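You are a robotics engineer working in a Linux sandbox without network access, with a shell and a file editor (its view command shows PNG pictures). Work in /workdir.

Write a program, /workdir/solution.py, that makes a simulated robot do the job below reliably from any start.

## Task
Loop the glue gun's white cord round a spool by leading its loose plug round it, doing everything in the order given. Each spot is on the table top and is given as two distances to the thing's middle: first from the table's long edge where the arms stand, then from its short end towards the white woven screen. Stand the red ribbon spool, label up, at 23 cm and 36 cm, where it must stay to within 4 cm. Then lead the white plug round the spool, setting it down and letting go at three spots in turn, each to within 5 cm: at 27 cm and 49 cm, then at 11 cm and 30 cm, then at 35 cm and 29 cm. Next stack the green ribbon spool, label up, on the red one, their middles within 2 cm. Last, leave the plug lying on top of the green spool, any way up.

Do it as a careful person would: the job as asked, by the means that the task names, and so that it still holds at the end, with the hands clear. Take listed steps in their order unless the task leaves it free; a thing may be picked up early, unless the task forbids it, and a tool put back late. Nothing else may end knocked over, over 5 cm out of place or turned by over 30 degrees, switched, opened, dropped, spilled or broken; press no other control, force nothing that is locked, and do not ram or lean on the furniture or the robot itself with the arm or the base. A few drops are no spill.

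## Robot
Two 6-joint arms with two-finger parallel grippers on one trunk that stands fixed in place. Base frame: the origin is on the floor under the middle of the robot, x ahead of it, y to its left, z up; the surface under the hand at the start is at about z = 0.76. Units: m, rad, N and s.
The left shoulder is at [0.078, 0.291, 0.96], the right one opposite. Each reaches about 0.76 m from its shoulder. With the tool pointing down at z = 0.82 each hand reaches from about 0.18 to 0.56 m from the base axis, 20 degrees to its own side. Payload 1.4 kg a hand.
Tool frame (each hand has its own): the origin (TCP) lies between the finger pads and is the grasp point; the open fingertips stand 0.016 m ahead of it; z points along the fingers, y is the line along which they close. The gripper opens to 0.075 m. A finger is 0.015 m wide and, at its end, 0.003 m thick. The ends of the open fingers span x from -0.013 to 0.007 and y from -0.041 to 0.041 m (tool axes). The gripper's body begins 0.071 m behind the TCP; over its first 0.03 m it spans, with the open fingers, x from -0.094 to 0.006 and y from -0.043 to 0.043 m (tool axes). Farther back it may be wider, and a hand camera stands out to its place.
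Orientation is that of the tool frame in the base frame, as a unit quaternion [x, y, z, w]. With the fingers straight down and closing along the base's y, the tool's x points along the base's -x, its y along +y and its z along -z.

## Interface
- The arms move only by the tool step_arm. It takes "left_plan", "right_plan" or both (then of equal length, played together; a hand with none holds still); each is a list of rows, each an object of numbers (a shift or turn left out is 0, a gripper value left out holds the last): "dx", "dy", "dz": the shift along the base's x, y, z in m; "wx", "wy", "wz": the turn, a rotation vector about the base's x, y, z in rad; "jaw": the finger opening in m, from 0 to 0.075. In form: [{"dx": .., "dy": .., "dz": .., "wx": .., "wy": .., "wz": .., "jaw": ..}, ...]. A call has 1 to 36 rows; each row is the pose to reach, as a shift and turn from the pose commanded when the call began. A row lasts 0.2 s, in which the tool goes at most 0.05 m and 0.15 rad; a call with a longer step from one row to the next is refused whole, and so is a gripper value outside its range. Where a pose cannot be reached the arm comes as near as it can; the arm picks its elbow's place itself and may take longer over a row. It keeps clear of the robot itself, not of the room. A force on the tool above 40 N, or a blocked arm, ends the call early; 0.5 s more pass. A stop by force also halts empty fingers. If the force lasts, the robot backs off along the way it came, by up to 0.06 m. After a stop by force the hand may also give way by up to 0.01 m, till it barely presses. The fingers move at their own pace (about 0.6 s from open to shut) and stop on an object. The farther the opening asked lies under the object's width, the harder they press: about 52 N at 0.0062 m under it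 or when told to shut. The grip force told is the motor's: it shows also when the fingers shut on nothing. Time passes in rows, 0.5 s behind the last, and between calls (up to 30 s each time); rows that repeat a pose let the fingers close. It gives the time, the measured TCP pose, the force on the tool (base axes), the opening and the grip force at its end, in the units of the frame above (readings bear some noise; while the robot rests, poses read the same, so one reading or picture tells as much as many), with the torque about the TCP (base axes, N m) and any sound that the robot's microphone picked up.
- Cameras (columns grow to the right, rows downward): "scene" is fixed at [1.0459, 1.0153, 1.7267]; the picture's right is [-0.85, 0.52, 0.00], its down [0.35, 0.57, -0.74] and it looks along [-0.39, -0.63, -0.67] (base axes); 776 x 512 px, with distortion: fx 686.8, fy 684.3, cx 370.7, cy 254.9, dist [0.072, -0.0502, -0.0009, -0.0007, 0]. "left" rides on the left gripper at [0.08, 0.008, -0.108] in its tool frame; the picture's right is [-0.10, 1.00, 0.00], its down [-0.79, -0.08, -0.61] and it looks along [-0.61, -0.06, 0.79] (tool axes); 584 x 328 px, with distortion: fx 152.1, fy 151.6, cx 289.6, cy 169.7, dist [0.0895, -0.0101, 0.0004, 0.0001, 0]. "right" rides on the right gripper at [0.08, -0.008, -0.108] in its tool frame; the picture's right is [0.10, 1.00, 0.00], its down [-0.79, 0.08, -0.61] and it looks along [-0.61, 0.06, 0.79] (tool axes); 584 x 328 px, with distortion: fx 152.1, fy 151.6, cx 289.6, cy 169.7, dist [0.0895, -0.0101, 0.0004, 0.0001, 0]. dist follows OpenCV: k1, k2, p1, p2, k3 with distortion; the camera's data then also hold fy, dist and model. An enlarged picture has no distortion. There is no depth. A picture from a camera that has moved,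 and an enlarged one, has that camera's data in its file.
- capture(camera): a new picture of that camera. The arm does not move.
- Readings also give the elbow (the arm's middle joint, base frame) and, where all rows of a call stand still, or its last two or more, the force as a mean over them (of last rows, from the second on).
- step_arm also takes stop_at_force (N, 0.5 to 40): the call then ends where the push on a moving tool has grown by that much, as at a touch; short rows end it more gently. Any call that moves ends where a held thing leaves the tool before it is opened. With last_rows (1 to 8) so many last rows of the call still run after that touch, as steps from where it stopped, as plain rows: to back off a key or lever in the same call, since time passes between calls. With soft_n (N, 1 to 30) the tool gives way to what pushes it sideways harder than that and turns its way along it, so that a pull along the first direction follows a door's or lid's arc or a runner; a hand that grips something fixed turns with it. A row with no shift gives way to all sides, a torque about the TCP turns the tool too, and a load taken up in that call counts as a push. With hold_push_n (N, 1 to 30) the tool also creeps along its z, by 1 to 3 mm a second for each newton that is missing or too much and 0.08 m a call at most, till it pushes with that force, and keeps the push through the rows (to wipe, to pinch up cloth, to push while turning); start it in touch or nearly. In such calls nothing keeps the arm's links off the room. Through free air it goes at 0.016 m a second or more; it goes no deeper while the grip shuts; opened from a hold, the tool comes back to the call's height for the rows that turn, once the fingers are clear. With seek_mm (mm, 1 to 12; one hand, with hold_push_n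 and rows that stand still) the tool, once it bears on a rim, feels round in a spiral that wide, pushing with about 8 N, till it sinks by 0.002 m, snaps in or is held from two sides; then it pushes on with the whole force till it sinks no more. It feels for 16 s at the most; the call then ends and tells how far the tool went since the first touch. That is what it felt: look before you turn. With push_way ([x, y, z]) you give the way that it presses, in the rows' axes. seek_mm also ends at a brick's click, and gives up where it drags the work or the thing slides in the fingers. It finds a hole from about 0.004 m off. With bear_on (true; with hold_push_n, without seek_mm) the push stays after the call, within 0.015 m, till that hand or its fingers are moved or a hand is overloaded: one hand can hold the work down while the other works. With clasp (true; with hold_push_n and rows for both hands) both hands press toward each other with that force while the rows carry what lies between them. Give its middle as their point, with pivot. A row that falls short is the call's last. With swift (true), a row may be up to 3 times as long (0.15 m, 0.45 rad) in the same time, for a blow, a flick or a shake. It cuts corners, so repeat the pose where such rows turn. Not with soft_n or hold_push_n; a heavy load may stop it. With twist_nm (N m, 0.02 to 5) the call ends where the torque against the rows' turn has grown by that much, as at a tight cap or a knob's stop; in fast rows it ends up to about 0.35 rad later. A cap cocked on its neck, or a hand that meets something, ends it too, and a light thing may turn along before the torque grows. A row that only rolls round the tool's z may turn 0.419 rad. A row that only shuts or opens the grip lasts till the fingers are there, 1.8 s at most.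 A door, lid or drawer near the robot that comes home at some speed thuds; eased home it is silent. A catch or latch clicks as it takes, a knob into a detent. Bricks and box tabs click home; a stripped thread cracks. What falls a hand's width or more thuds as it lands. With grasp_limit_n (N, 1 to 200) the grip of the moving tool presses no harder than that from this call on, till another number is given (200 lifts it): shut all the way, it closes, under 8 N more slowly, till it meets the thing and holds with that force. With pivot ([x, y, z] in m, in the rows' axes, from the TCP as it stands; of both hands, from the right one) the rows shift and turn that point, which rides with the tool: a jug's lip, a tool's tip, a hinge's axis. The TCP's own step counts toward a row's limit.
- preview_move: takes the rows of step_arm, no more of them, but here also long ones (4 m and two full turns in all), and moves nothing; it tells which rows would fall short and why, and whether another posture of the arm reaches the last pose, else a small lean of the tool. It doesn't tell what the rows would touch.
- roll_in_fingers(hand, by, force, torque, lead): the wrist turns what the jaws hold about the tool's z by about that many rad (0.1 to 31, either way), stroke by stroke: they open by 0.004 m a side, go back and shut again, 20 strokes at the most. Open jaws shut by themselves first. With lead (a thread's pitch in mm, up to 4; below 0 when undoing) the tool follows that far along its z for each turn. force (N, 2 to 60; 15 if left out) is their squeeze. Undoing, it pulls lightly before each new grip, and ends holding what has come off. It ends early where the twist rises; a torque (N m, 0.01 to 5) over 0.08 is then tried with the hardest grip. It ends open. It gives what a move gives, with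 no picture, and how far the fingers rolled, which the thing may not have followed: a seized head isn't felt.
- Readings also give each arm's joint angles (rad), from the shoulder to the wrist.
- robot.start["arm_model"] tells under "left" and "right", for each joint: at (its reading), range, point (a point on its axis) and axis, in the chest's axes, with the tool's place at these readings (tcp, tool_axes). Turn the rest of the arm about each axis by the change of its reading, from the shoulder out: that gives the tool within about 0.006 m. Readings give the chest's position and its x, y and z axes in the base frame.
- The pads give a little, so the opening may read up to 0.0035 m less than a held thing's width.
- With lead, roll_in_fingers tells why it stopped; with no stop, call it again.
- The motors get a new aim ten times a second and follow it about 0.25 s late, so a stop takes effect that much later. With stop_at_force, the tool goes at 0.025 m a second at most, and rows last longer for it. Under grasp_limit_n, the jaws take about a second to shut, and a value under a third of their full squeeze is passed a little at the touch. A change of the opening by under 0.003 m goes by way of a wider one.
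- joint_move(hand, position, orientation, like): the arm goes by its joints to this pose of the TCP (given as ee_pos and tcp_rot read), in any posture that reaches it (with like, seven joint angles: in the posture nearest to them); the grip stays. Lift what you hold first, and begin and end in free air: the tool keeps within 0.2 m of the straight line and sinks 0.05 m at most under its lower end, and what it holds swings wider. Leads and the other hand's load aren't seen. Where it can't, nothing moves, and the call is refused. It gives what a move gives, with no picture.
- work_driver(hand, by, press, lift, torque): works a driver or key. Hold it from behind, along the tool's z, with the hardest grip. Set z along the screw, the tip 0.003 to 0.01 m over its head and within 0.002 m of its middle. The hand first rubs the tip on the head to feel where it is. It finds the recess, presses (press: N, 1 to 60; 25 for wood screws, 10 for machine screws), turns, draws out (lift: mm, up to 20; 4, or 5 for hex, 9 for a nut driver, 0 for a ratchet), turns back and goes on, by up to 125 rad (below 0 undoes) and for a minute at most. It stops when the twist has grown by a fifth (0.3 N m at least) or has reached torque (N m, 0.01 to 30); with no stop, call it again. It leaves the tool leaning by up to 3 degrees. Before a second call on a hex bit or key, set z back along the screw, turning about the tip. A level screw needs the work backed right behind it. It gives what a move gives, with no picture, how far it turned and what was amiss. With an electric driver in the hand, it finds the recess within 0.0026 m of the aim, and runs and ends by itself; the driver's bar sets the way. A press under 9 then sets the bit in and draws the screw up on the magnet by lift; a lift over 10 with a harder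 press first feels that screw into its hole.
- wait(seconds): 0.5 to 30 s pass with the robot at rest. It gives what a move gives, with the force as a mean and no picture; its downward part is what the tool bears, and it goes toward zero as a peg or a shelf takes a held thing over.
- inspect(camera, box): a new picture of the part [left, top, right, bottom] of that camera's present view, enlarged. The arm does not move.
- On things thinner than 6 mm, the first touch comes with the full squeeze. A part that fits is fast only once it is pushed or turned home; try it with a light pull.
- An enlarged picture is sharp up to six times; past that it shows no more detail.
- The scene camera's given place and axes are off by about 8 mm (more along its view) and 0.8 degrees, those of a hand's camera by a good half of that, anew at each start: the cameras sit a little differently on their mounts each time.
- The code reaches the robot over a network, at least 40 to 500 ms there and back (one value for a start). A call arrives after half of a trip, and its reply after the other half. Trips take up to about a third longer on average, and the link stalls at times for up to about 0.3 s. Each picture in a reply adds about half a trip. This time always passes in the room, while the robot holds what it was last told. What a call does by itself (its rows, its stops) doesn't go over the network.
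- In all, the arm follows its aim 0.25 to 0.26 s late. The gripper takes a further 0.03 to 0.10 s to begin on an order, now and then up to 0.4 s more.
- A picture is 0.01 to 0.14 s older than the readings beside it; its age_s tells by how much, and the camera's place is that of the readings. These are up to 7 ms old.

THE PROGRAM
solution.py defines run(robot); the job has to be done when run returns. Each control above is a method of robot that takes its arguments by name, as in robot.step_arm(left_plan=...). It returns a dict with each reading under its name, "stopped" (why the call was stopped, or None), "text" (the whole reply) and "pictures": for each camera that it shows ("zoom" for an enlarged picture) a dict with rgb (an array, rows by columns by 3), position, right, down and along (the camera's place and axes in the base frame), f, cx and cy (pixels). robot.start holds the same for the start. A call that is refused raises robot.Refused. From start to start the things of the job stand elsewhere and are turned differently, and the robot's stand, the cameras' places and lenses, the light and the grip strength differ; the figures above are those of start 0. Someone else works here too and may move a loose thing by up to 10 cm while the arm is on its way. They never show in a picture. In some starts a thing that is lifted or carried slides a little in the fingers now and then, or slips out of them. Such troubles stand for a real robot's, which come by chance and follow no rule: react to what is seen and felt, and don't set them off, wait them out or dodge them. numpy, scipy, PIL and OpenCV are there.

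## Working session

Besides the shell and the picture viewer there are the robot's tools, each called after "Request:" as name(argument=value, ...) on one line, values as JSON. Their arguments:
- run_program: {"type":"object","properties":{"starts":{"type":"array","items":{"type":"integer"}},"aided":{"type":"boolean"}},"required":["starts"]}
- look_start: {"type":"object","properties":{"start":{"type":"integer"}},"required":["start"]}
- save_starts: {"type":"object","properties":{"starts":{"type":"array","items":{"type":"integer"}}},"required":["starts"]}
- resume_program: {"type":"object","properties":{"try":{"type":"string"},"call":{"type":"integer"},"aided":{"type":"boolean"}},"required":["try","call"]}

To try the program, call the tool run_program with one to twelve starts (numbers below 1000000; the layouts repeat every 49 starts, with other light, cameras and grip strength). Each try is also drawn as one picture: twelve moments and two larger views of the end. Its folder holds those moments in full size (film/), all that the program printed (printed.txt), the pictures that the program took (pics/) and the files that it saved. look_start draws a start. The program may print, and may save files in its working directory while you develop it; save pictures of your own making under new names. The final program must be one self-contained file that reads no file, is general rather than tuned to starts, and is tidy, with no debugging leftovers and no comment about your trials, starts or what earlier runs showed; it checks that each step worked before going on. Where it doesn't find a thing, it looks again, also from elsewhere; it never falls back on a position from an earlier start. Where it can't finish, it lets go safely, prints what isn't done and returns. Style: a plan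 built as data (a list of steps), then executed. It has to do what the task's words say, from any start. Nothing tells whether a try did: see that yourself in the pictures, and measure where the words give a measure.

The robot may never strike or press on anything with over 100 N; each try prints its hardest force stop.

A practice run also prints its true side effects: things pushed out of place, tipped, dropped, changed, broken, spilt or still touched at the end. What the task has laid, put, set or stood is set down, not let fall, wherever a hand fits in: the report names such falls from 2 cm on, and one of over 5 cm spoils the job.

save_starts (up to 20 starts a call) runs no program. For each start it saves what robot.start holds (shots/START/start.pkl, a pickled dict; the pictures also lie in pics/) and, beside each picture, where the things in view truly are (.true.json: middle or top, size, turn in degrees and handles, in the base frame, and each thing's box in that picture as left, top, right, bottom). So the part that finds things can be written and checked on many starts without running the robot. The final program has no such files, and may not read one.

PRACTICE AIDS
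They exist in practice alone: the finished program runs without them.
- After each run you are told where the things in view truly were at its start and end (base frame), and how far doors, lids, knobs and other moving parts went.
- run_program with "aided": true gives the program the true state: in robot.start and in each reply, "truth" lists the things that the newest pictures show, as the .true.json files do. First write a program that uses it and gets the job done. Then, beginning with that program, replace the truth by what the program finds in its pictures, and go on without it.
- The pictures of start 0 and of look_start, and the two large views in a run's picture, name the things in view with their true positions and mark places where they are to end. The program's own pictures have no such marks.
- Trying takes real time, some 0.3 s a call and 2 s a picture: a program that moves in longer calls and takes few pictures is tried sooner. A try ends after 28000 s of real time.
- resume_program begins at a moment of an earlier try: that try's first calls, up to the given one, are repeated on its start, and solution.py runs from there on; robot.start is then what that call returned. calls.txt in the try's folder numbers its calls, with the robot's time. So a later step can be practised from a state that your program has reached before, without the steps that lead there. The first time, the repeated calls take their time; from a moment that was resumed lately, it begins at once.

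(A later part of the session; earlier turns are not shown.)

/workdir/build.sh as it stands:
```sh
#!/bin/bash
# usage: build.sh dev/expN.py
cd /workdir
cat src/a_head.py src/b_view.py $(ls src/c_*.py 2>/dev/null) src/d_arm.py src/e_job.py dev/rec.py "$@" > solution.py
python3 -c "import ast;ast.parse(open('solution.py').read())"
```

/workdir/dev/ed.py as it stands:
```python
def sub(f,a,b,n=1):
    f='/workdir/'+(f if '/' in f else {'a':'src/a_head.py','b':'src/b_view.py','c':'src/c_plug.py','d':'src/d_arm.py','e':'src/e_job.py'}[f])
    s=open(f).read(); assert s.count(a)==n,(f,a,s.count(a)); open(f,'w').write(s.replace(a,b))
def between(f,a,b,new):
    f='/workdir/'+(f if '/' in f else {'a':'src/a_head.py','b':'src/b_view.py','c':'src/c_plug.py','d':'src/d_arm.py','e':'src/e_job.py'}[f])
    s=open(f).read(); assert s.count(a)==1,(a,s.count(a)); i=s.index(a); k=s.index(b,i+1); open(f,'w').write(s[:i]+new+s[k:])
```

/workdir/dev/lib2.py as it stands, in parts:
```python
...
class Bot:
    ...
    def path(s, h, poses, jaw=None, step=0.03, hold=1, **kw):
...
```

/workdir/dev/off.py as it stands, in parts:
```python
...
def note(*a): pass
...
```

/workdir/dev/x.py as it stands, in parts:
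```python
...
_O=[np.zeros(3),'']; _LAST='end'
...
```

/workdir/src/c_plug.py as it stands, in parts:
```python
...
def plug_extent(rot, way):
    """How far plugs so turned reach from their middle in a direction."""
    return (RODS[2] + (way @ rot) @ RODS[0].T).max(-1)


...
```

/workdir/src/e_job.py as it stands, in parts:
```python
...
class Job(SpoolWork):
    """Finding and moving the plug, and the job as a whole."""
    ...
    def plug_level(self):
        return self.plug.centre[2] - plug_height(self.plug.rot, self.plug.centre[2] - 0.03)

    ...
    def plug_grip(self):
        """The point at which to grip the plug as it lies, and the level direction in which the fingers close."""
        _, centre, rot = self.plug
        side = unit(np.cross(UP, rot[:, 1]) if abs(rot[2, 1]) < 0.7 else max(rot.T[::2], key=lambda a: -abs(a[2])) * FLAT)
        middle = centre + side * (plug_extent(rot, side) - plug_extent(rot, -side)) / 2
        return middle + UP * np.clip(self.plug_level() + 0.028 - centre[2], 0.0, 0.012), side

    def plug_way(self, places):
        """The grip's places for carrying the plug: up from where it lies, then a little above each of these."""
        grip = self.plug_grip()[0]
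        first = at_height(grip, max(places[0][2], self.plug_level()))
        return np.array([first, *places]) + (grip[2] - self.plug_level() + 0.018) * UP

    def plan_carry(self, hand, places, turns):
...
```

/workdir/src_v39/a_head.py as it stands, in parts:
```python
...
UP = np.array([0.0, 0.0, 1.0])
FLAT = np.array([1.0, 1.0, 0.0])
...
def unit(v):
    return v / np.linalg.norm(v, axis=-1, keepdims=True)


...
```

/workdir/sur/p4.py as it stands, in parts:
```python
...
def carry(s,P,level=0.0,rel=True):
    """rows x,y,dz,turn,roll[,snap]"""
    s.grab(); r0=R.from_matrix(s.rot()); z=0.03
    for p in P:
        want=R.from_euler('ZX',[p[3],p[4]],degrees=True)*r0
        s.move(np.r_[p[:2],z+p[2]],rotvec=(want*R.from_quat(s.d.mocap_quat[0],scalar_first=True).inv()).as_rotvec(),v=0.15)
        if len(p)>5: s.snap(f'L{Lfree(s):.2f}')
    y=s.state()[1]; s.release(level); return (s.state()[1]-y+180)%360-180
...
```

View /workdir/dev/a.png

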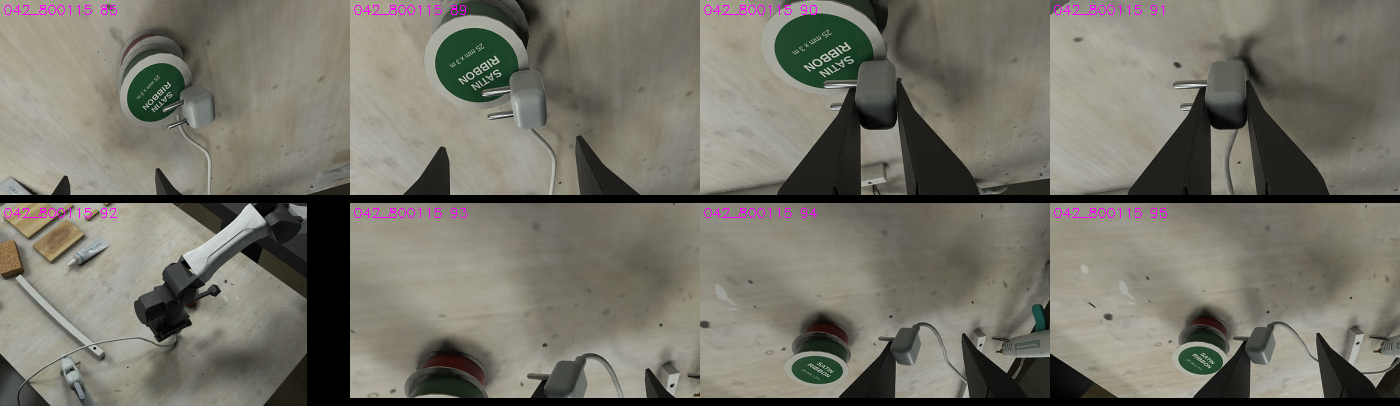

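```bash
cd /workdir && cat src/c_plug.py
```

```text
# The plug's own axes: x across its pins, y along its cord, z from the pins to its back. Origin: its body's middle.
PLUG_HALF, PLUG_ROUND = np.array([0.015, 0.017, 0.011]), 0.006
PIN_PLACE, PIN_RADIUS, PIN_LENGTH = 0.0095, 0.002, 0.019
SLEEVE_RADIUS, SLEEVE_LENGTH, CORD_RADIUS = 0.0042, 0.0155, 0.0019
Plug = namedtuple("Plug", "score centre rot")
PLUG_FAINT, PLUG_SURE = 0.12, 0.24  # the least scores of a plug in one picture and, as a mean, in two
PLUG_CLEAR = 0.32  # a score that is worth another look from near by, if the other side shows nothing

# What a part's outline gains from an edge along it (two layers), pays for its length and gains from a whiter inside.
BODY_WEIGHTS, LEAD_WEIGHTS, PIN_WEIGHTS = np.float32([(1, 1, cost, white, white) for cost, white in
                                                      ((0.48, 0.28), (0.7, 0.68), (0.42, 0.0))])


def plug_rods():
    """The plug as short round rods: middle, direction, radius, length, the two faces they join and weights."""
    rods = []

    def add(a, b, radius, count, weights, faces=np.zeros((2, 3))):
        a, b = np.array(a), np.array(b)
        for part in (np.arange(count) + 0.5) / count:
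            for side in (-1, 1):
                rods.append((a + part * (b - a), side * unit(b - a), radius, np.linalg.norm(b - a) / count, faces, weights))

    core = PLUG_HALF - PLUG_ROUND
    for i in range(3):
        along, u, v = np.roll(np.eye(3), -i, axis=0)
        for faces in np.array([(u, v), (u, -v), (-u, v), (-u, -v)]):
            add((faces.sum(0) - 1.2 * along) * core, (faces.sum(0) + 1.2 * along) * core, PLUG_ROUND, 4, BODY_WEIGHTS, faces)
    root, end = PLUG_HALF[1], PLUG_HALF[1] + SLEEVE_LENGTH
    add((0, root, 0), (0, end, 0), SLEEVE_RADIUS, 3, LEAD_WEIGHTS)
    add((0, end, 0), (0, end + 0.01, 0), CORD_RADIUS, 2, LEAD_WEIGHTS)
    for x in (-PIN_PLACE, PIN_PLACE):
        add((x, 0, -PLUG_HALF[2]), (x, 0, -PLUG_HALF[2] - PIN_LENGTH), PIN_RADIUS, 4, PIN_WEIGHTS)
    return [np.array(part, np.float32) for part in zip(*rods)]


def plug_marks():
    """Points on the body's bare faces and on its rounded creases: place, direction (none on a face), faces."""
    middle, way, radius, _, faces, _ = (part[::4] for part in RODS)
    marks = [(m + r * unit(f.sum(0)), w, f) for m, w, r, f in zip(middle, way, radius, faces) if f.any()]
    for face in np.array([(1, 0, 0), (-1, 0, 0), (0, -1, 0), (0, 0, 1)]):
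        for a, b in np.mgrid[-1:2, -1:2].reshape(2, -1).T:
            inside = 0.8 * (a * np.roll(face, 1) + b * np.roll(face, 2)) * (PLUG_HALF - PLUG_ROUND)
            marks.append((face * PLUG_HALF + inside, np.zeros(3), (face, face)))
    return [np.array(part, np.float32) for part in zip(*marks)]


RODS = plug_rods()
MARKS = plug_marks()


def plug_extent(rot, way):
    """How far plugs so turned reach from their middle in a direction."""
    return (RODS[2] + (way @ rot) @ RODS[0].T).max(-1)


def plug_height(rot, level):
    """How far above a level the middle of plugs so turned rests. On a spool, the sleeve may hang over the rim."""
    bearing = (RODS[0][:, 1] < PLUG_HALF[1]) | (level < TABLE_Z + 0.02)
    return (RODS[2] - rot[..., 2, :] @ RODS[0].T)[..., bearing].max(-1)


def plug_outline(centre, rot, eye):
    """The outline that plugs at these poses show to the eye: points, directions and visible lengths."""
    middle, way, radius, length, faces, _ = RODS
    rot = rot.astype(np.float32)
    sight = unit((eye - centre).astype(np.float32)[:, None] @ rot - middle)
    normal = np.cross(way, sight)
    lengths = length * np.linalg.norm(normal, axis=-1)
    normal = unit(normal + 1e-9)
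    points = middle + radius[:, None] * normal
    lengths *= ((normal * faces[:, 0]).sum(-1) >= 0) & ((normal * faces[:, 1]).sum(-1) >= 0)
    slabs = (np.float32([-1, 1])[:, None, None, None] * np.float32(PLUG_HALF - 0.002) - points) / (sight + 1e-9)
    behind = (slabs.min(0).max(-1) < slabs.max(0).min(-1)) & (slabs.max(0).min(-1) > 0) & ~faces.any((1, 2))
    back = np.swapaxes(rot, 1, 2)
    return centre[:, None] + points @ back, way @ back, lengths * ~behind


class EdgeMap:
    """The sharp edges and the shading of a view, on a plane through a point and square to the line of sight."""

    STEP = 0.0006

    def __init__(self, view, centre, half):
        self.eye, self.half = view.position, round(half / self.STEP)
        sight = unit(centre - self.eye)
        across = unit(np.cross(view.axes[1], sight))
        self.axes = np.array([across, np.cross(sight, across), sight])
        self.focal = np.linalg.norm(centre - self.eye) / self.STEP
        rows, cols = np.mgrid[-self.half:self.half + 1, -self.half:self.half + 1] * self.STEP
        self.points = centre + cols[..., None] * self.axes[0] + rows[..., None] * self.axes[1]
        rgb, shown = view.sample(self.points)
        r, g, b = np.moveaxis(np.log(rgb + 10), 2, 0)
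        green = np.maximum(g - (r + b) / 2 - np.percentile(g - (r + b) / 2, 30) - 0.08, 0)
        tone = np.dstack([(r + g + b) / 3, b - r - 2 * green])
        fine, middle, coarse = (np.array(np.gradient(blur(tone, sigma), axis=(0, 1))) for sigma in (0.9, 2.0, 4.0))
        b, a = fine * np.clip(1 - (fine * coarse).sum(0) / ((fine * fine).sum(0) + 1e-9), 0, 1)
        aa, bb, ab = (a * a).sum(2), (b * b).sum(2), (a * b).sum(2)
        noise = max(2.5 * np.sqrt(np.median((aa + bb)[shown])), 0.003) if shown.any() else 1.0
        norm = np.maximum(aa + bb, 0.8 * ndimage.maximum_filter(aa + bb, 3)) + noise ** 2
        b, a = middle[..., 1] / np.sqrt((middle[..., 1] ** 2).sum(0) + 0.008 ** 2)
        layers = [(aa - bb) / norm, 2 * ab / norm, np.ones_like(norm), a, b]
        self.sharp = blur(np.where(shown[..., None], np.dstack(layers), [0, 0, 0.8, 0, 0]), 0.55)
        self.soft = blur(self.sharp, 1.5) * np.float32([1.4, 1.4, 1, 1.2, 1.2])
        b, a = middle[..., 0]
        norm = a * a + b * b + 0.007 ** 2
        self.shade = np.dstack([(a * a - b * b) / norm, 2 * a * b / norm, 0.5 - (a * a + b * b) / norm])
        self.shade = (self.shade * shown[..., None]).astype(np.float32)

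    def pixels(self, points):
        local = (points - self.eye) @ self.axes.T
        return (local[..., :2] / local[..., 2:] * self.focal + self.half).astype(np.float32)

    def lines(self, points, ways):
        """Pixels of short lines, and their directions in the map."""
        pixels = self.pixels(points)
        return pixels, heading(self.pixels(points + 0.002 * ways) - pixels)

    @staticmethod
    def factors(angle):
        """What turns the map's layers into the evidence for an outline with this direction."""
        return np.stack([-np.cos(2 * angle), -np.sin(2 * angle), -np.ones_like(angle), np.sin(angle), -np.cos(angle)], -1)

    def outline(self, centre, rot):
        """Pixels along the outlines of plugs at these poses, with their directions and their weights."""
        points, ways, lengths = plug_outline(centre, rot, self.eye)
        kept = np.argsort(-lengths, axis=1)[:, :56]
        poses = np.arange(len(kept))[:, None]
        return (*self.lines(points[poses, kept], ways[poses, kept]), lengths[poses, kept, None] / 0.1 * RODS[5][kept])

    def match(self, centre, rot, soft=False):
        """How well the edges and the shading agree with plugs at these poses."""
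        pixels, angle, weights = self.outline(centre, rot)
        found = cv2.remap(self.soft if soft else self.sharp, pixels, None, cv2.INTER_LINEAR)
        score = (found * self.factors(angle) * weights).sum((1, 2))
        place, way, faces = MARKS
        back = np.swapaxes(rot, 1, 2)
        facing = np.einsum("nk,mfk->nmf", (unit(self.eye - centre)[:, None] @ rot)[:, 0], faces).min(-1)
        pixels, angle = self.lines(centre[:, None] + place @ back, way @ back)
        found = cv2.remap(self.shade, pixels, None, cv2.INTER_LINEAR)
        crease = 0.037 * np.clip(facing / 0.3 - 0.5, 0, 1) * (1 + (found[..., :2] * self.factors(angle)[..., :2]).sum(-1))
        face = 0.058 * np.clip(facing / 0.7 - 0.4, 0, 1) * found[..., 2]
        return score + np.where(way.any(1), crease, face).sum(-1)

    def scan(self, centre, rots, within):
        """For each orientation, the best score of the outline alone and its place within a distance of centre."""
        reach = round(within / self.STEP / 2)
        layers = np.moveaxis(self.sharp @ (self.factors(np.float32(np.arange(24) * np.pi / 12)) * BODY_WEIGHTS).T, 2, 0)
        layers = np.array([blur(ndimage.maximum_filter(layer, 3), 1.0)[::2, ::2] for layer in layers])
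        windows = np.lib.stride_tricks.sliding_window_view(layers, (2 * reach + 1,) * 2, (1, 2))
        pixels, angle, weights = self.outline(centre + np.zeros((len(rots), 1)), rots)
        cols, rows = np.moveaxis(np.clip((pixels / 2).round().astype(int) - reach, 0, windows.shape[1] - 1), 2, 0)
        found, step = [], 2 * np.linalg.norm(centre - self.eye) / self.focal
        for kind, row, col, share, rot in zip((angle * 12 / np.pi).round().astype(int) % 24, rows, cols, weights[..., 0], rots):
            score = np.tensordot(share.astype(np.float32), windows[kind, row, col], 1)
            down, right = np.array(np.unravel_index(score.argmax(), score.shape)) - reach
            found.append(Plug(score.max(), centre + step * (right * self.axes[0] + down * self.axes[1]), rot))
        return found


def refine_plug(edges, plug, level, stages):
    """Improve a pose of the plug by ever finer random trials; poses in which it rests on the level are favoured."""
    def score(centres, rots, soft=False):
        lifted = centres[:, 2] - level - plug_height(rots, level)
        strain = (rots[:, 2, 1] / 0.6) ** 2 + (1 - rots[:, 2, 2]) ** 2 + np.minimum((lifted / 0.011) ** 2, 8)
        return edges.match(centres, rots, soft) - 0.02 * strain

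    _, centre, rot = plug
    spread = np.array([0.0012, 0.0012, min(0.055 * edges.focal * edges.STEP, 0.01), 0.17, 0.17, 0.17])
    for stage in stages:
        steps = np.random.default_rng(stage).standard_normal((80, 6)) * spread * 0.92 ** stage
        frame = np.array([*edges.axes[:2], unit(centre - edges.eye)])
        scores = score(centre + steps[:, :3] @ frame, Rotation.from_rotvec(steps[:, 3:]).as_matrix() @ rot, stage < 6)
        step = steps[np.argsort(-scores)[:6]].mean(0)
        centre, rot = centre + step[:3] @ frame, Rotation.from_rotvec(step[3:]).as_matrix() @ rot
    return Plug(score(centre[None], rot[None])[0], centre, rot)


def best_apart(plugs, count):
    """The best of these poses, leaving out those that are much like a better one."""
    kept = []
    for plug in sorted(plugs, key=lambda plug: -plug.score):
        if len(kept) < count and all(gap(plug.centre, o.centre) > 0.01 or np.trace(plug.rot.T @ o.rot) < 2.65 for o in kept):
            kept.append(plug)
    return kept


def find_plug(view, guess, within, level):
    """The likeliest poses of a plug that rests on a level within a distance of the guess."""
    pitches = (-50, -20, 0, 20, 45) if level < TABLE_Z + 0.02 else (-80, -50, -20, 0, 20, 45)
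    angles = grid(np.arange(0, 360, 12), pitches, (0, -20, 20, -45, 45, -65, 65, -90, 90, -125, 125, 180))
    rots = Rotation.from_euler("ZXY", np.transpose(angles), degrees=True).as_matrix()
    doubt, centre = np.array([within / 2, within / 2, 0.008]), guess
    for within, rots, sizes in ((within, rots[::3], [1.0]), (0.012, rots, [0.9, 1.0, 1.1])):
        centre = view.nearest(centre, at_height(guess, level + 0.026), doubt)
        edges = EdgeMap(view, centre, within + 0.055)
        starts = [plug for size in sizes for plug in edges.scan(edges.eye + (centre - edges.eye) / size, rots, within)]
        if len(sizes) == 1:
            starts = [plug._replace(centre=view.nearest(plug.centre, at_height(guess, level + 0.026), doubt)) for plug in starts]
        found = best_apart([refine_plug(edges, plug, level, range(0, 10, 2)) for plug in best_apart(starts, 16)], 4)
        centre = found[0].centre
    found = best_apart([refine_plug(edges, plug, level, range(2, 18)) for plug in found], 4)
    twins = [found[0]._replace(rot=found[0].rot @ twin) for twin in Rotation.create_group("O").as_matrix()]
    twins = best_apart([refine_plug(edges, plug, level, (5, 8, 11)) for plug in twins], 3)
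    found += [refine_plug(edges, plug, level, range(2, 18)) for plug in twins]
    return best_apart(found, 3)


def track_plug(view, plug, within, level):
    """The pose of a plug that is turned about as given and lies within a distance of the given place."""
    edges = EdgeMap(view, plug.centre, within + 0.055)
    rots = Rotation.from_rotvec(0.17 * np.r_[np.zeros((1, 3)), np.eye(3), -np.eye(3)]).as_matrix() @ plug.rot
    starts = [start for size in (0.9, 1.0, 1.1) for start in edges.scan(edges.eye + (plug.centre - edges.eye) / size, rots, within)]
    return best_apart([refine_plug(edges, start, level, range(4, 18)) for start in best_apart(starts, 4)], 1)[0]


def agreed_plug(views, found, level):
    """The pose that suits two views best, given the poses found in each; None if they agree on none.

    Its score is the lower, the farther the lines of sight cross from where a plug on this level would be.
    """
    pairs = [(plug, track_plug(views[1], plug, 0.03, level)) for plug in found[0]]
    pairs += [(track_plug(views[0], plug, 0.03, level), plug) for plug in found[1]]
    pairs = [(a, b) for a, b in pairs if min(a.score, b.score) > PLUG_FAINT and angle_between(a.rot, b.rot) < 0.5]
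    pair = max(pairs, key=lambda pair: pair[0].score + pair[1].score, default=None)
    if pair is None or pair[0].score + pair[1].score < 2 * PLUG_SURE:
        return None
    scores, centres, rots = map(np.array, zip(*pair))
    rot = Rotation.from_matrix(rots).mean(scores).as_matrix()
    eyes = np.array([view.position for view in views])
    sights = centres - eyes
    crossing = eyes + sights * np.linalg.lstsq(sights.T * [1, -1], eyes[1] - eyes[0], rcond=None)[0][:, None]
    resting, seen = level + plug_height(rot, level), np.array([crossing[:, 2].mean(), centres[:, 2].mean()])
    height = resting if (abs(seen - resting) < 0.016).any() else np.median([resting, *seen])
    note("     heights", *np.round((np.array([crossing[:, 2].mean(), *centres[:, 2]]) - resting) * 1000), "miss", np.linalg.norm(crossing[0] - crossing[1]), scores)
    score = scores.mean() - 10 * max(abs(seen[0] - resting) - 0.015, 0.0)
    centre = (eyes + sights * (height - eyes[:, 2:]) / sights[:, 2:]).mean(0)
    return Plug(score, centre, rot) if score > PLUG_FAINT else None
```

```bash
cd /workdir && cat src/a_head.py; sed -n 140,205p src/b_view.py
```

```text
"""Lead the glue gun's plug round the red spool, stack the green spool on that and lay the plug on top."""
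import re
from collections import namedtuple

import cv2
import numpy as np
from scipy import ndimage
from scipy.spatial.transform import Rotation

UP = np.array([0.0, 0.0, 1.0])
FLAT = np.array([1.0, 1.0, 0.0])
TABLE_Z = 0.76
TRAVEL_Z = 0.895  # the hand's lowest point stays above this between places
PLINTH_X, PLINTH_Z = 0.152, 0.845  # the front and the top of the robot's own plinth

# Sizes of the things, in metres.
SPOOL_RADIUS, RIBBON_RADIUS, LABEL_RADIUS, SPOOL_HEIGHT = 0.035, 0.031, 0.028, 0.034
OTHER_COLOUR = {"red": "green", "green": "red"}

# The hand, in its tool frame.
OPEN = 0.075
FINGERTIP = np.array([0.007, 0.0, 0.016])


def unit(v):
    return v / np.linalg.norm(v, axis=-1, keepdims=True)


def gap(a, b):
    """Distance between places, seen from above."""
    return np.linalg.norm((np.asarray(a) - b)[..., :2], axis=-1)


def gap_to_way(point, start, end):
    """Distance from a place to a straight way, seen from above."""
    return gap(np.linspace(start, end, 40), point).min()


def angle_between(a, b):
    return Rotation.from_matrix(a @ b.T).magnitude()


def grid(*values):
    """All combinations of the values, as one flat array for each."""
    return [part.ravel() for part in np.meshgrid(*values)]


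def at_height(point, z):
    return np.array([point[0], point[1], z])


def wrap(angle):
    return (angle + np.pi) % (2 * np.pi) - np.pi


def heading(v):
    return np.arctan2(v[..., 1], v[..., 0])


def turn_z(angle):
    return Rotation.from_rotvec(np.outer(angle, UP)).as_matrix().reshape(np.shape(angle) + (3, 3))


    """Strength of edges (0 to 1) times cos and sin of twice their normal's angle."""
    tone = np.log(blur(rgb, sigma) + 10)
    tone = np.dstack([tone.mean(2), 2 * (tone[..., 2] - tone[..., 0])])
    a, b = np.gradient(tone, axis=(0, 1))
    aa, bb, ab = (a * a).sum(2), (b * b).sum(2), (a * b).sum(2)
    norm = aa + bb + floor ** 2
    return (aa - bb) / norm, 2 * ab / norm


def ribbon_band(eye, scale, step):
    """An averaging kernel over the ribbon that shows beside a spool's top, given the eye's place from that top."""
    drop, rim = 0.028 / (0.028 + eye[2] / scale), SPOOL_RADIUS * scale / step
    shift = eye[:2] * drop / step
    n = int(rim + min(abs(shift).max(), rim))
    x, y = np.mgrid[-n:n + 1, -n:n + 1]
    band = (np.hypot(x - shift[0], y - shift[1]) < RIBBON_RADIUS * scale * (1 - drop) / step - 2) & (np.hypot(x, y) > rim + 2)
    return band / max(band.sum(), 0.5 * rim ** 2)


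def measure_spool(view, colour, guess):
    """Middle of a spool's top from its label, rim and ribbon, whose size gives the distance; None if they don't show."""
    step, white = 0.0007, table_colour(view)
    rgb, shown, points = view.from_above(guess, 0.075, step)
    cos2, sin2 = (part * shown for part in edge_tensor(rgb, 1.2, 0.02))
    share = (colour_share(rgb, white, colour) - 2 * colour_share(rgb, white, OTHER_COLOUR[colour])) * shown
    unlike_rim = abs(share) + np.clip((0.45 - (rgb / white).mean(2)) / 0.2, 0, 1) * shown
    best, top = 0.56, None
    for scale in np.arange(0.76, 1.28, 0.012):
        label, rim = LABEL_RADIUS * scale / step, SPOOL_RADIUS * scale / step
        score = 0.3 * correlate(share, ring(label - 5, label - 2)) - 0.5 * correlate(unlike_rim, ring(label + 2, rim - 2))
        for radius, weight in ((label, 0.6), (rim, 0.4)):
            kernel = ring(radius - 0.7, radius + 0.7)
            angle = 2 * ring_angles(kernel)
            score += weight * (correlate(cos2, kernel * np.cos(angle)) + correlate(sin2, kernel * np.sin(angle)))
        score /= np.maximum(correlate(shown, ring(label, rim)), 0.65)
        score += 0.3 * correlate(share, ribbon_band(view.position - guess, scale, step))
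        if score.max() > best:
            middle = points[np.unravel_index(score.argmax(), score.shape)]
            best, top = score.max(), view.position + (middle - view.position) / scale
    measure_spool.best = best  # DEV
    return top


def label_hidden(view, colour, top):
    """The share of a spool's label that something broader than its print, or than a cord, hides."""
    rgb, shown, points = view.from_above(top, 0.04, 0.001)
    label = shown & (gap(points, top) < LABEL_RADIUS - 0.002)
    other = ndimage.binary_opening(colour_share(rgb, table_colour(view), colour) < 0.3, ring(-1, 5) > 0)
    return (other & label).sum() / max(label.sum(), 1000)


def measure_foot(view, colour, guess):
    """Middle of a spool's foot on the level of guess, from the near lower edge of its ribbon; None if that is hidden."""
    step = 0.001
    rgb, shown, points = view.from_above(guess, 0.08, step)
    share, score = colour_share(rgb, table_colour(view), colour) * shown, 0.0
    for inner, outer, weight in ((-0.003, 0.0, 1), (0.0, 0.003, -1), (0.003, 0.03, -2)):
        kernel = ring((RIBBON_RADIUS + inner) / step, (RIBBON_RADIUS + outer) / step)
        kernel *= np.cos(ring_angles(kernel) - heading(view.position - guess)) > 0.4
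        score = score + weight * correlate(share, kernel / kernel.sum())
    best = np.unravel_index(score.argmax(), score.shape)
    return points[best] if score[best] > 0.25 else None


def camera_shift(view, pos, rot, opening):
    """How far a hand camera truly sits from its stated place (tool axes), judged by the fingertips; or None."""
```

```bash
cd /workdir && cat dev/rec.py; cat src/d_arm.py | sed -n 95,282p
```

```text
# ---- development recorder
import pickle as _pickle, traceback as _tb
_LOG=open('log.txt','w'); _DATA=[]; _TRUTH={}
np.set_printoptions(precision=4,suppress=True,linewidth=200)
def note(*a):
    print(*[round(x,4) if isinstance(x,float) else x for x in a],file=_LOG); _LOG.flush()
class _Rec:
    def __init__(s,r): s._r=r; s.start=r.start; s.Refused=r.Refused; s.last=r.start; s.tag=''; s.n=0
    def __getattr__(s,name):
        f=getattr(s._r,name)
        def call(**kw):
            r=f(**kw); s.n+=1
            if 'time_s' in r: s.last=r
            if r.get('stopped'): note('   STOP',name,r['stopped'])
            extra=[l for l in r['text'].split('\n') if 'sound' in l or 'short' in l or 'heard' in l]
            if extra: note('   TEXT',extra[0][:10],extra[0][-95:])
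            for t in r.get('truth') or []:
                if t['name']=='glue gun plug': _TRUTH['plug']=t
            for k,p in r.get('pictures',{}).items():
                cam=kw.get('camera',k); q=dict(p); q['rgb']=None
                q['jpg']=cv2.imencode('.png',p['rgb'])[1]
                _DATA.append(dict(n=s.n,cam=cam,zoom=k=='zoom',tag=_tb.extract_stack()[-4].name+'/'+_tb.extract_stack()[-3].name,pic=q,t=s.last['time_s'],
                    truth=[t for t in r.get('truth') or [] if t['name'] in('glue gun plug','ribbon spool','craft table far end')],
                    pose=None if cam=='scene' else (np.array(s.last[cam+'_ee_pos']),Rotation.from_quat(s.last[cam+'_tcp_rot']).as_matrix()),
                    opening=None if cam=='scene' else s.last[cam+'_opening']))
            return r
        return call
            pos = pos - np.maximum(span - self.links[:2].sum() + spare, 0.0)[:, None] * turn_z(bearing)[..., 0]
            pitch = pitch + 0.6 * np.clip(q[:, 2] - self.limits[2, 1] + 0.08, 0.0, 0.3)
            rot = tool_rotation(bearing, pitch, np.clip(yaw, -0.95, 0.95), np.clip(roll, *self.limits[4] * 0.97))
        return pos, rot

    def between(self, pos, rot, step):
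        """Poses a row apart on the way from the first of these through the others, turning by the wrist's own angles."""
        places = np.c_[pos, self.wrist_angles(pos, rot)]
        fine = tool_rotation(*np.linspace(places[:-1, 3:], places[1:, 3:], 11).T)
        turns = 10 * np.arccos(np.clip(((fine[:, 1:] * fine[:, :-1]).sum((2, 3)) - 1) / 2, -1, 1)).max(1)
        counts = np.maximum(np.linalg.norm(np.diff(pos, axis=0), axis=1) / step, turns / 0.14).astype(int) + 1
        way = np.concatenate([np.linspace(a, b, count + 1)[1:] for a, b, count in zip(places, places[1:], counts)])
        return way[:, :3], tool_rotation(*way[:, 3:].T)

    def balls(self, pos, rot):
        """Centres of the balls (radii in BALLS) that cover the hand and the forearm at these poses."""
        shoulder = self.joints(pos, rot)[0][..., :1]
        pitch = self.wrist_angles(pos, rot)[..., 1:2]
        wrist = pos + rot @ self.wrist
        out = unit((wrist - self.base) * FLAT)
        elbow = self.base + self.stand_off * out + self.links[0] * (np.sin(shoulder) * out + np.cos(shoulder) * UP)
        joint = wrist - self.links[2] * (np.sin(pitch) * out - np.cos(pitch) * UP)
        arm = np.stack([wrist, joint, 0.67 * joint + 0.33 * elbow, 0.33 * joint + 0.67 * elbow], -2)
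        return np.concatenate([pos[..., None, :] + HAND_BALLS @ np.swapaxes(rot, -1, -2), arm], -2)

    def room(self, pos, rot):
        """How far the hand stays from the robot's plinth and from the foot of its own arm."""
        balls = self.balls(pos, rot)
        plinth = outside(balls[..., 0] - PLINTH_X, balls[..., 2] - PLINTH_Z)
        foot = outside(gap(balls, self.base) - 0.055, balls[..., 2] - self.base[2])
        return np.minimum((np.minimum(plinth, foot) - BALLS).min(-1), gap(pos + rot @ self.wrist, self.base) - 0.06)

    def facing(self, pos, pitch=0.0, roll=0.0):
        """The orientation that leans the fingers outwards by pitch at this place."""
        rot = tool_rotation(heading(pos - self.base), pitch, 0.0, roll)
        return tool_rotation(heading(pos + rot @ self.wrist - self.base), pitch, 0.0, roll)


class Hand:
    """One arm with its gripper and camera."""

    def __init__(self, link, name):
        start = link.robot.start
        self.link, self.name, self.bias = link, name, np.zeros(3)
        self.reach = Reach(start["arm_model"][name], np.array(start["chest position"]))
        self.aim = self.pose()
        self.lens = View(start["pictures"][name])
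        pos, rot = self.aim
        self.mount = rot.T @ (self.lens.position - pos), self.lens.axes @ rot
        self.shifts = []

    def pose(self):
        reading = self.link.reading
        return reading[f"{self.name}_ee_pos"] - self.bias, Rotation.from_quat(reading[f"{self.name}_tcp_rot"]).as_matrix()

    def correct(self, error):
        """Allow from now on for an error in the places that this hand measures."""
        self.bias, self.reach.base = self.bias + error, self.reach.base - error
        self.aim = self.aim[0] - error, self.aim[1]

    def opening(self):
        return self.link.reading[f"{self.name}_opening"]

    def send(self, rows, **options):
        """Play rows that start from the present aim; False if they were stopped or fell short."""
        reading = self.link.reading = self.link.robot.step_arm(**{f"{self.name}_plan": rows}, **options)
        short = re.search(r"out of reach.*?row (\d+).*?short by ([\d.]+) m and ([\d.]+) rad", reading["text"])
        if short and not reading["stopped"]:
            played = np.array([[row.get(key, 0.0) for key in ROW_KEYS] for row in [{}, *rows[:int(short[1])]]])
            last, step = np.reshape([played[-1], played[-1] - played[-2]], (2, 2, 3))
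            missed = np.minimum(np.float64(short.group(2, 3)) / (np.linalg.norm(step, axis=1) + 1e-9), 1.0)
            shift, turn = last - missed[:, None] * step
            self.aim = self.aim[0] + shift, Rotation.from_rotvec(turn).as_matrix() @ self.aim[1]
        elif reading["stopped"] or "out of reach" in reading["text"]:
            self.aim = self.pose()
        else:
            return True
        return False

    def way(self, poses, step, spare=0.008):
        """Places and orientations a step apart from the present aim through the poses, kept within the arm's means."""
        return self.reach.ease(*self.reach.between(*map(np.array, zip(self.aim, *poses)), step), spare)

    def follow(self, poses, step=0.015, jaw=None, spare=0.008):
        """Move through the poses, or near them; False if the move was stopped or fell short."""
        way = zip(self.aim, *zip(*self.way(poses, step, spare)))
        way = list(zip(*self.reach.between(*map(np.array, way), 0.048)))
        way.append(way[-1])
        while way:
            batch, way = way[:36], way[36:]
            pos, rot = map(np.array, zip(*batch))
            values = np.c_[pos - self.aim[0], Rotation.from_matrix(rot @ self.aim[1].T).as_rotvec()]
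            grip = {} if jaw is None else {"jaw": jaw}
            if not self.send([dict(zip(ROW_KEYS, row), **grip) for row in values.tolist()]):
                return False
            self.aim = batch[-1]
        return True

    def error(self, pos, rot):
        now_pos, now_rot = self.pose()
        return pos - now_pos, Rotation.from_matrix(rot @ now_rot.T)

    def shift(self, by, step=0.01):
        return self.follow([(self.aim[0] + by, self.aim[1])], step, spare=0.003)

    def settle(self, pos, rot, tolerance=(0.003, 0.003, 0.003), tries=4):
        """Correct the aim until the readings agree with the pose, within a tolerance along each tool axis."""
        for attempt in range(tries + 1):
            shift, turn = self.error(pos, rot)
            off = abs(shift @ rot) > tolerance
            if not off.any() and turn.magnitude() < 0.04:
                return True
            aim = self.aim[0] + 0.8 * rot @ (shift @ rot * np.where(off, 1.0, 0.5))
            if attempt == tries or np.linalg.norm(aim - pos) > 0.025:
                return False
            self.follow([(aim, turn.as_matrix() @ self.aim[1])], 0.01, spare=0.003)

    def travel(self, pos, rot, jaw=None):
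        """Go to a pose, or near it, by way of the free air over the things on the table."""
        def raised(pos, rot):
            lowest = (pos[:, None] + hand_outline(OPEN) @ np.swapaxes(rot, 1, 2))[..., 2].min(1)
            return pos + np.outer(np.maximum(TRAVEL_Z - lowest, 0.0), UP), rot

        if gap(self.aim[0], pos) > 0.04 or self.error(pos, rot)[1].magnitude() > 0.3:
            ends = raised(*map(np.array, zip(self.aim, (pos, rot))))
            over = zip(*raised(*self.reach.between(*ends, 0.04)))
            if not self.follow([next(zip(*ends)), *over], 0.046, jaw):
                return False
        return self.follow([(pos, rot)], 0.025, jaw)

    def play(self):
        """How far the joints' friction can hold the hand above its aim: the more, the farther the arm is stretched."""
        return np.interp(gap(self.aim[0], self.reach.base), (0.45, 0.72), (0.0, 0.01))

    def touch_down(self, level, doubt, press=0.008):
        """Lower the hand towards a level until it, or what it holds, bears on something; returns the height of that."""
        self.shift(UP * min(level + doubt - self.pose()[0][2], 0.0), 0.008)
        heights = [np.inf, self.pose()[0][2]]
        seq = [heights[1] - level, heights[1] - self.aim[0][2]]  # DEV
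        for _ in range(20):
            self.shift(-0.004 * UP)
            now = self.pose()[0][2]
            seq += [heights[-1] - now]  # DEV
            if now < level - 2 * doubt or (heights[-2] - now < 0.0025 and self.aim[0][2] < now - self.play() - press):
                break
            heights.append(now)
        note("  down", now - level, self.aim[0][2] - now, "r", gap(self.aim[0], self.reach.base), np.round(np.array(seq) * 1000, 1))
        self.shift(UP * max(now - self.play() - 0.003 - self.aim[0][2], 0.0))
        return now

    def set_jaw(self, opening, force=None):
        return self.send([{"jaw": opening}] * 2, **({"grasp_limit_n": force} if force else {}))

    def look(self, point=None, radius=None):
        """A picture from the hand camera; enlarged round a point if one is given."""
        pos, rot = self.pose()
        if point is None:
            picture = self.link.robot.capture(camera=self.name)["pictures"][self.name]
        else:
            self.lens.position, self.lens.axes = pos + rot @ self.mount[0], self.mount[1] @ rot.T
            picture = self.link.enlarge(self.name, self.lens, point, radius)
            if self.opening() > 0.05:
                shift = camera_shift(View(picture, -self.bias), pos, rot, self.opening())
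                if shift is not None:
                    self.shifts.append(shift)
        view = View(picture, rot @ np.median(self.shifts or [np.zeros(3)], axis=0) - self.bias)
        view.hide(pos + hand_solids(self.opening()) @ rot.T)
        return view


class Link:
    """The robot and its latest readings."""

    def __init__(self, robot):
        self.robot, self.reading = robot, robot.start

    def enlarge(self, camera, lens, point, radius):
        """An enlarged picture of a ball round the point."""
        sight = unit(point - lens.position)
        side = unit(np.cross(sight, lens.axes[1]))
        pixels = lens.project(point + radius * np.array([side, -side, np.cross(sight, side), np.cross(side, sight)]))
        middle, half = pixels.mean(0), np.ptp(pixels, axis=0) / 2
        half = lens.size / 2 * np.clip((2 * half / lens.size).max(), 1 / 6, 0.9)
        middle = np.clip(middle, half, lens.size - half)
        box = np.r_[np.ceil(middle - half), np.floor(middle + half)].astype(int).tolist()
        return self.robot.inspect(camera=camera, box=box)["pictures"]["zoom"]
```

```bash
cd /workdir && python3 - <<'EOF'
import sys; sys.path.insert(0,'/workdir/dev')
from ed import *
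sub('e','''        side = unit(np.cross(UP, rot[:, 1]) if abs(rot[2, 1]) < 0.7 else max(rot.T[::2], key=lambda a: -abs(a[2])) * FLAT)
''','''        side = unit(np.cross(UP, rot[:, 1]) if abs(rot[2, 1]) < 0.85 else rot[:, 0] * FLAT)
''')
sub('e','''        return np.array([first, *places]) + (grip[2] - self.plug_level() + 0.018) * UP
''','''        return np.array([first, *places]) + (grip[2] - self.plug.centre[2] + plug_extent(self.plug.rot, -UP) + 0.018) * UP
''')
EOF
sed -i 's/^_O=\[np.zeros(3),.*$/&; measure_spool.best=0/' dev/x.py; grep -n "^_O=" dev/x.py
cat > dev/x3.py <<'EOF'
_carry=Job.carry_plug; _N=[0]
def _pushed(self,carry,places,relative=False):
    if _O[1]=='end' and _N[0]==0:
        _N[0]=1; way=unit(carry.rots[-1]@carry.grasp.T@self.plug.rot[:,1]*FLAT)
        places=np.array(places); places[-2:]+=0.017*way; note('FORCED OFFSET',way)
    return _carry(self,carry,places,relative)
Job.carry_plug=_pushed
EOF
./build.sh dev/x.py dev/x3.py
```

```text
31:_O=[np.zeros(3),'']; _LAST='end'; measure_spool.best=0
```

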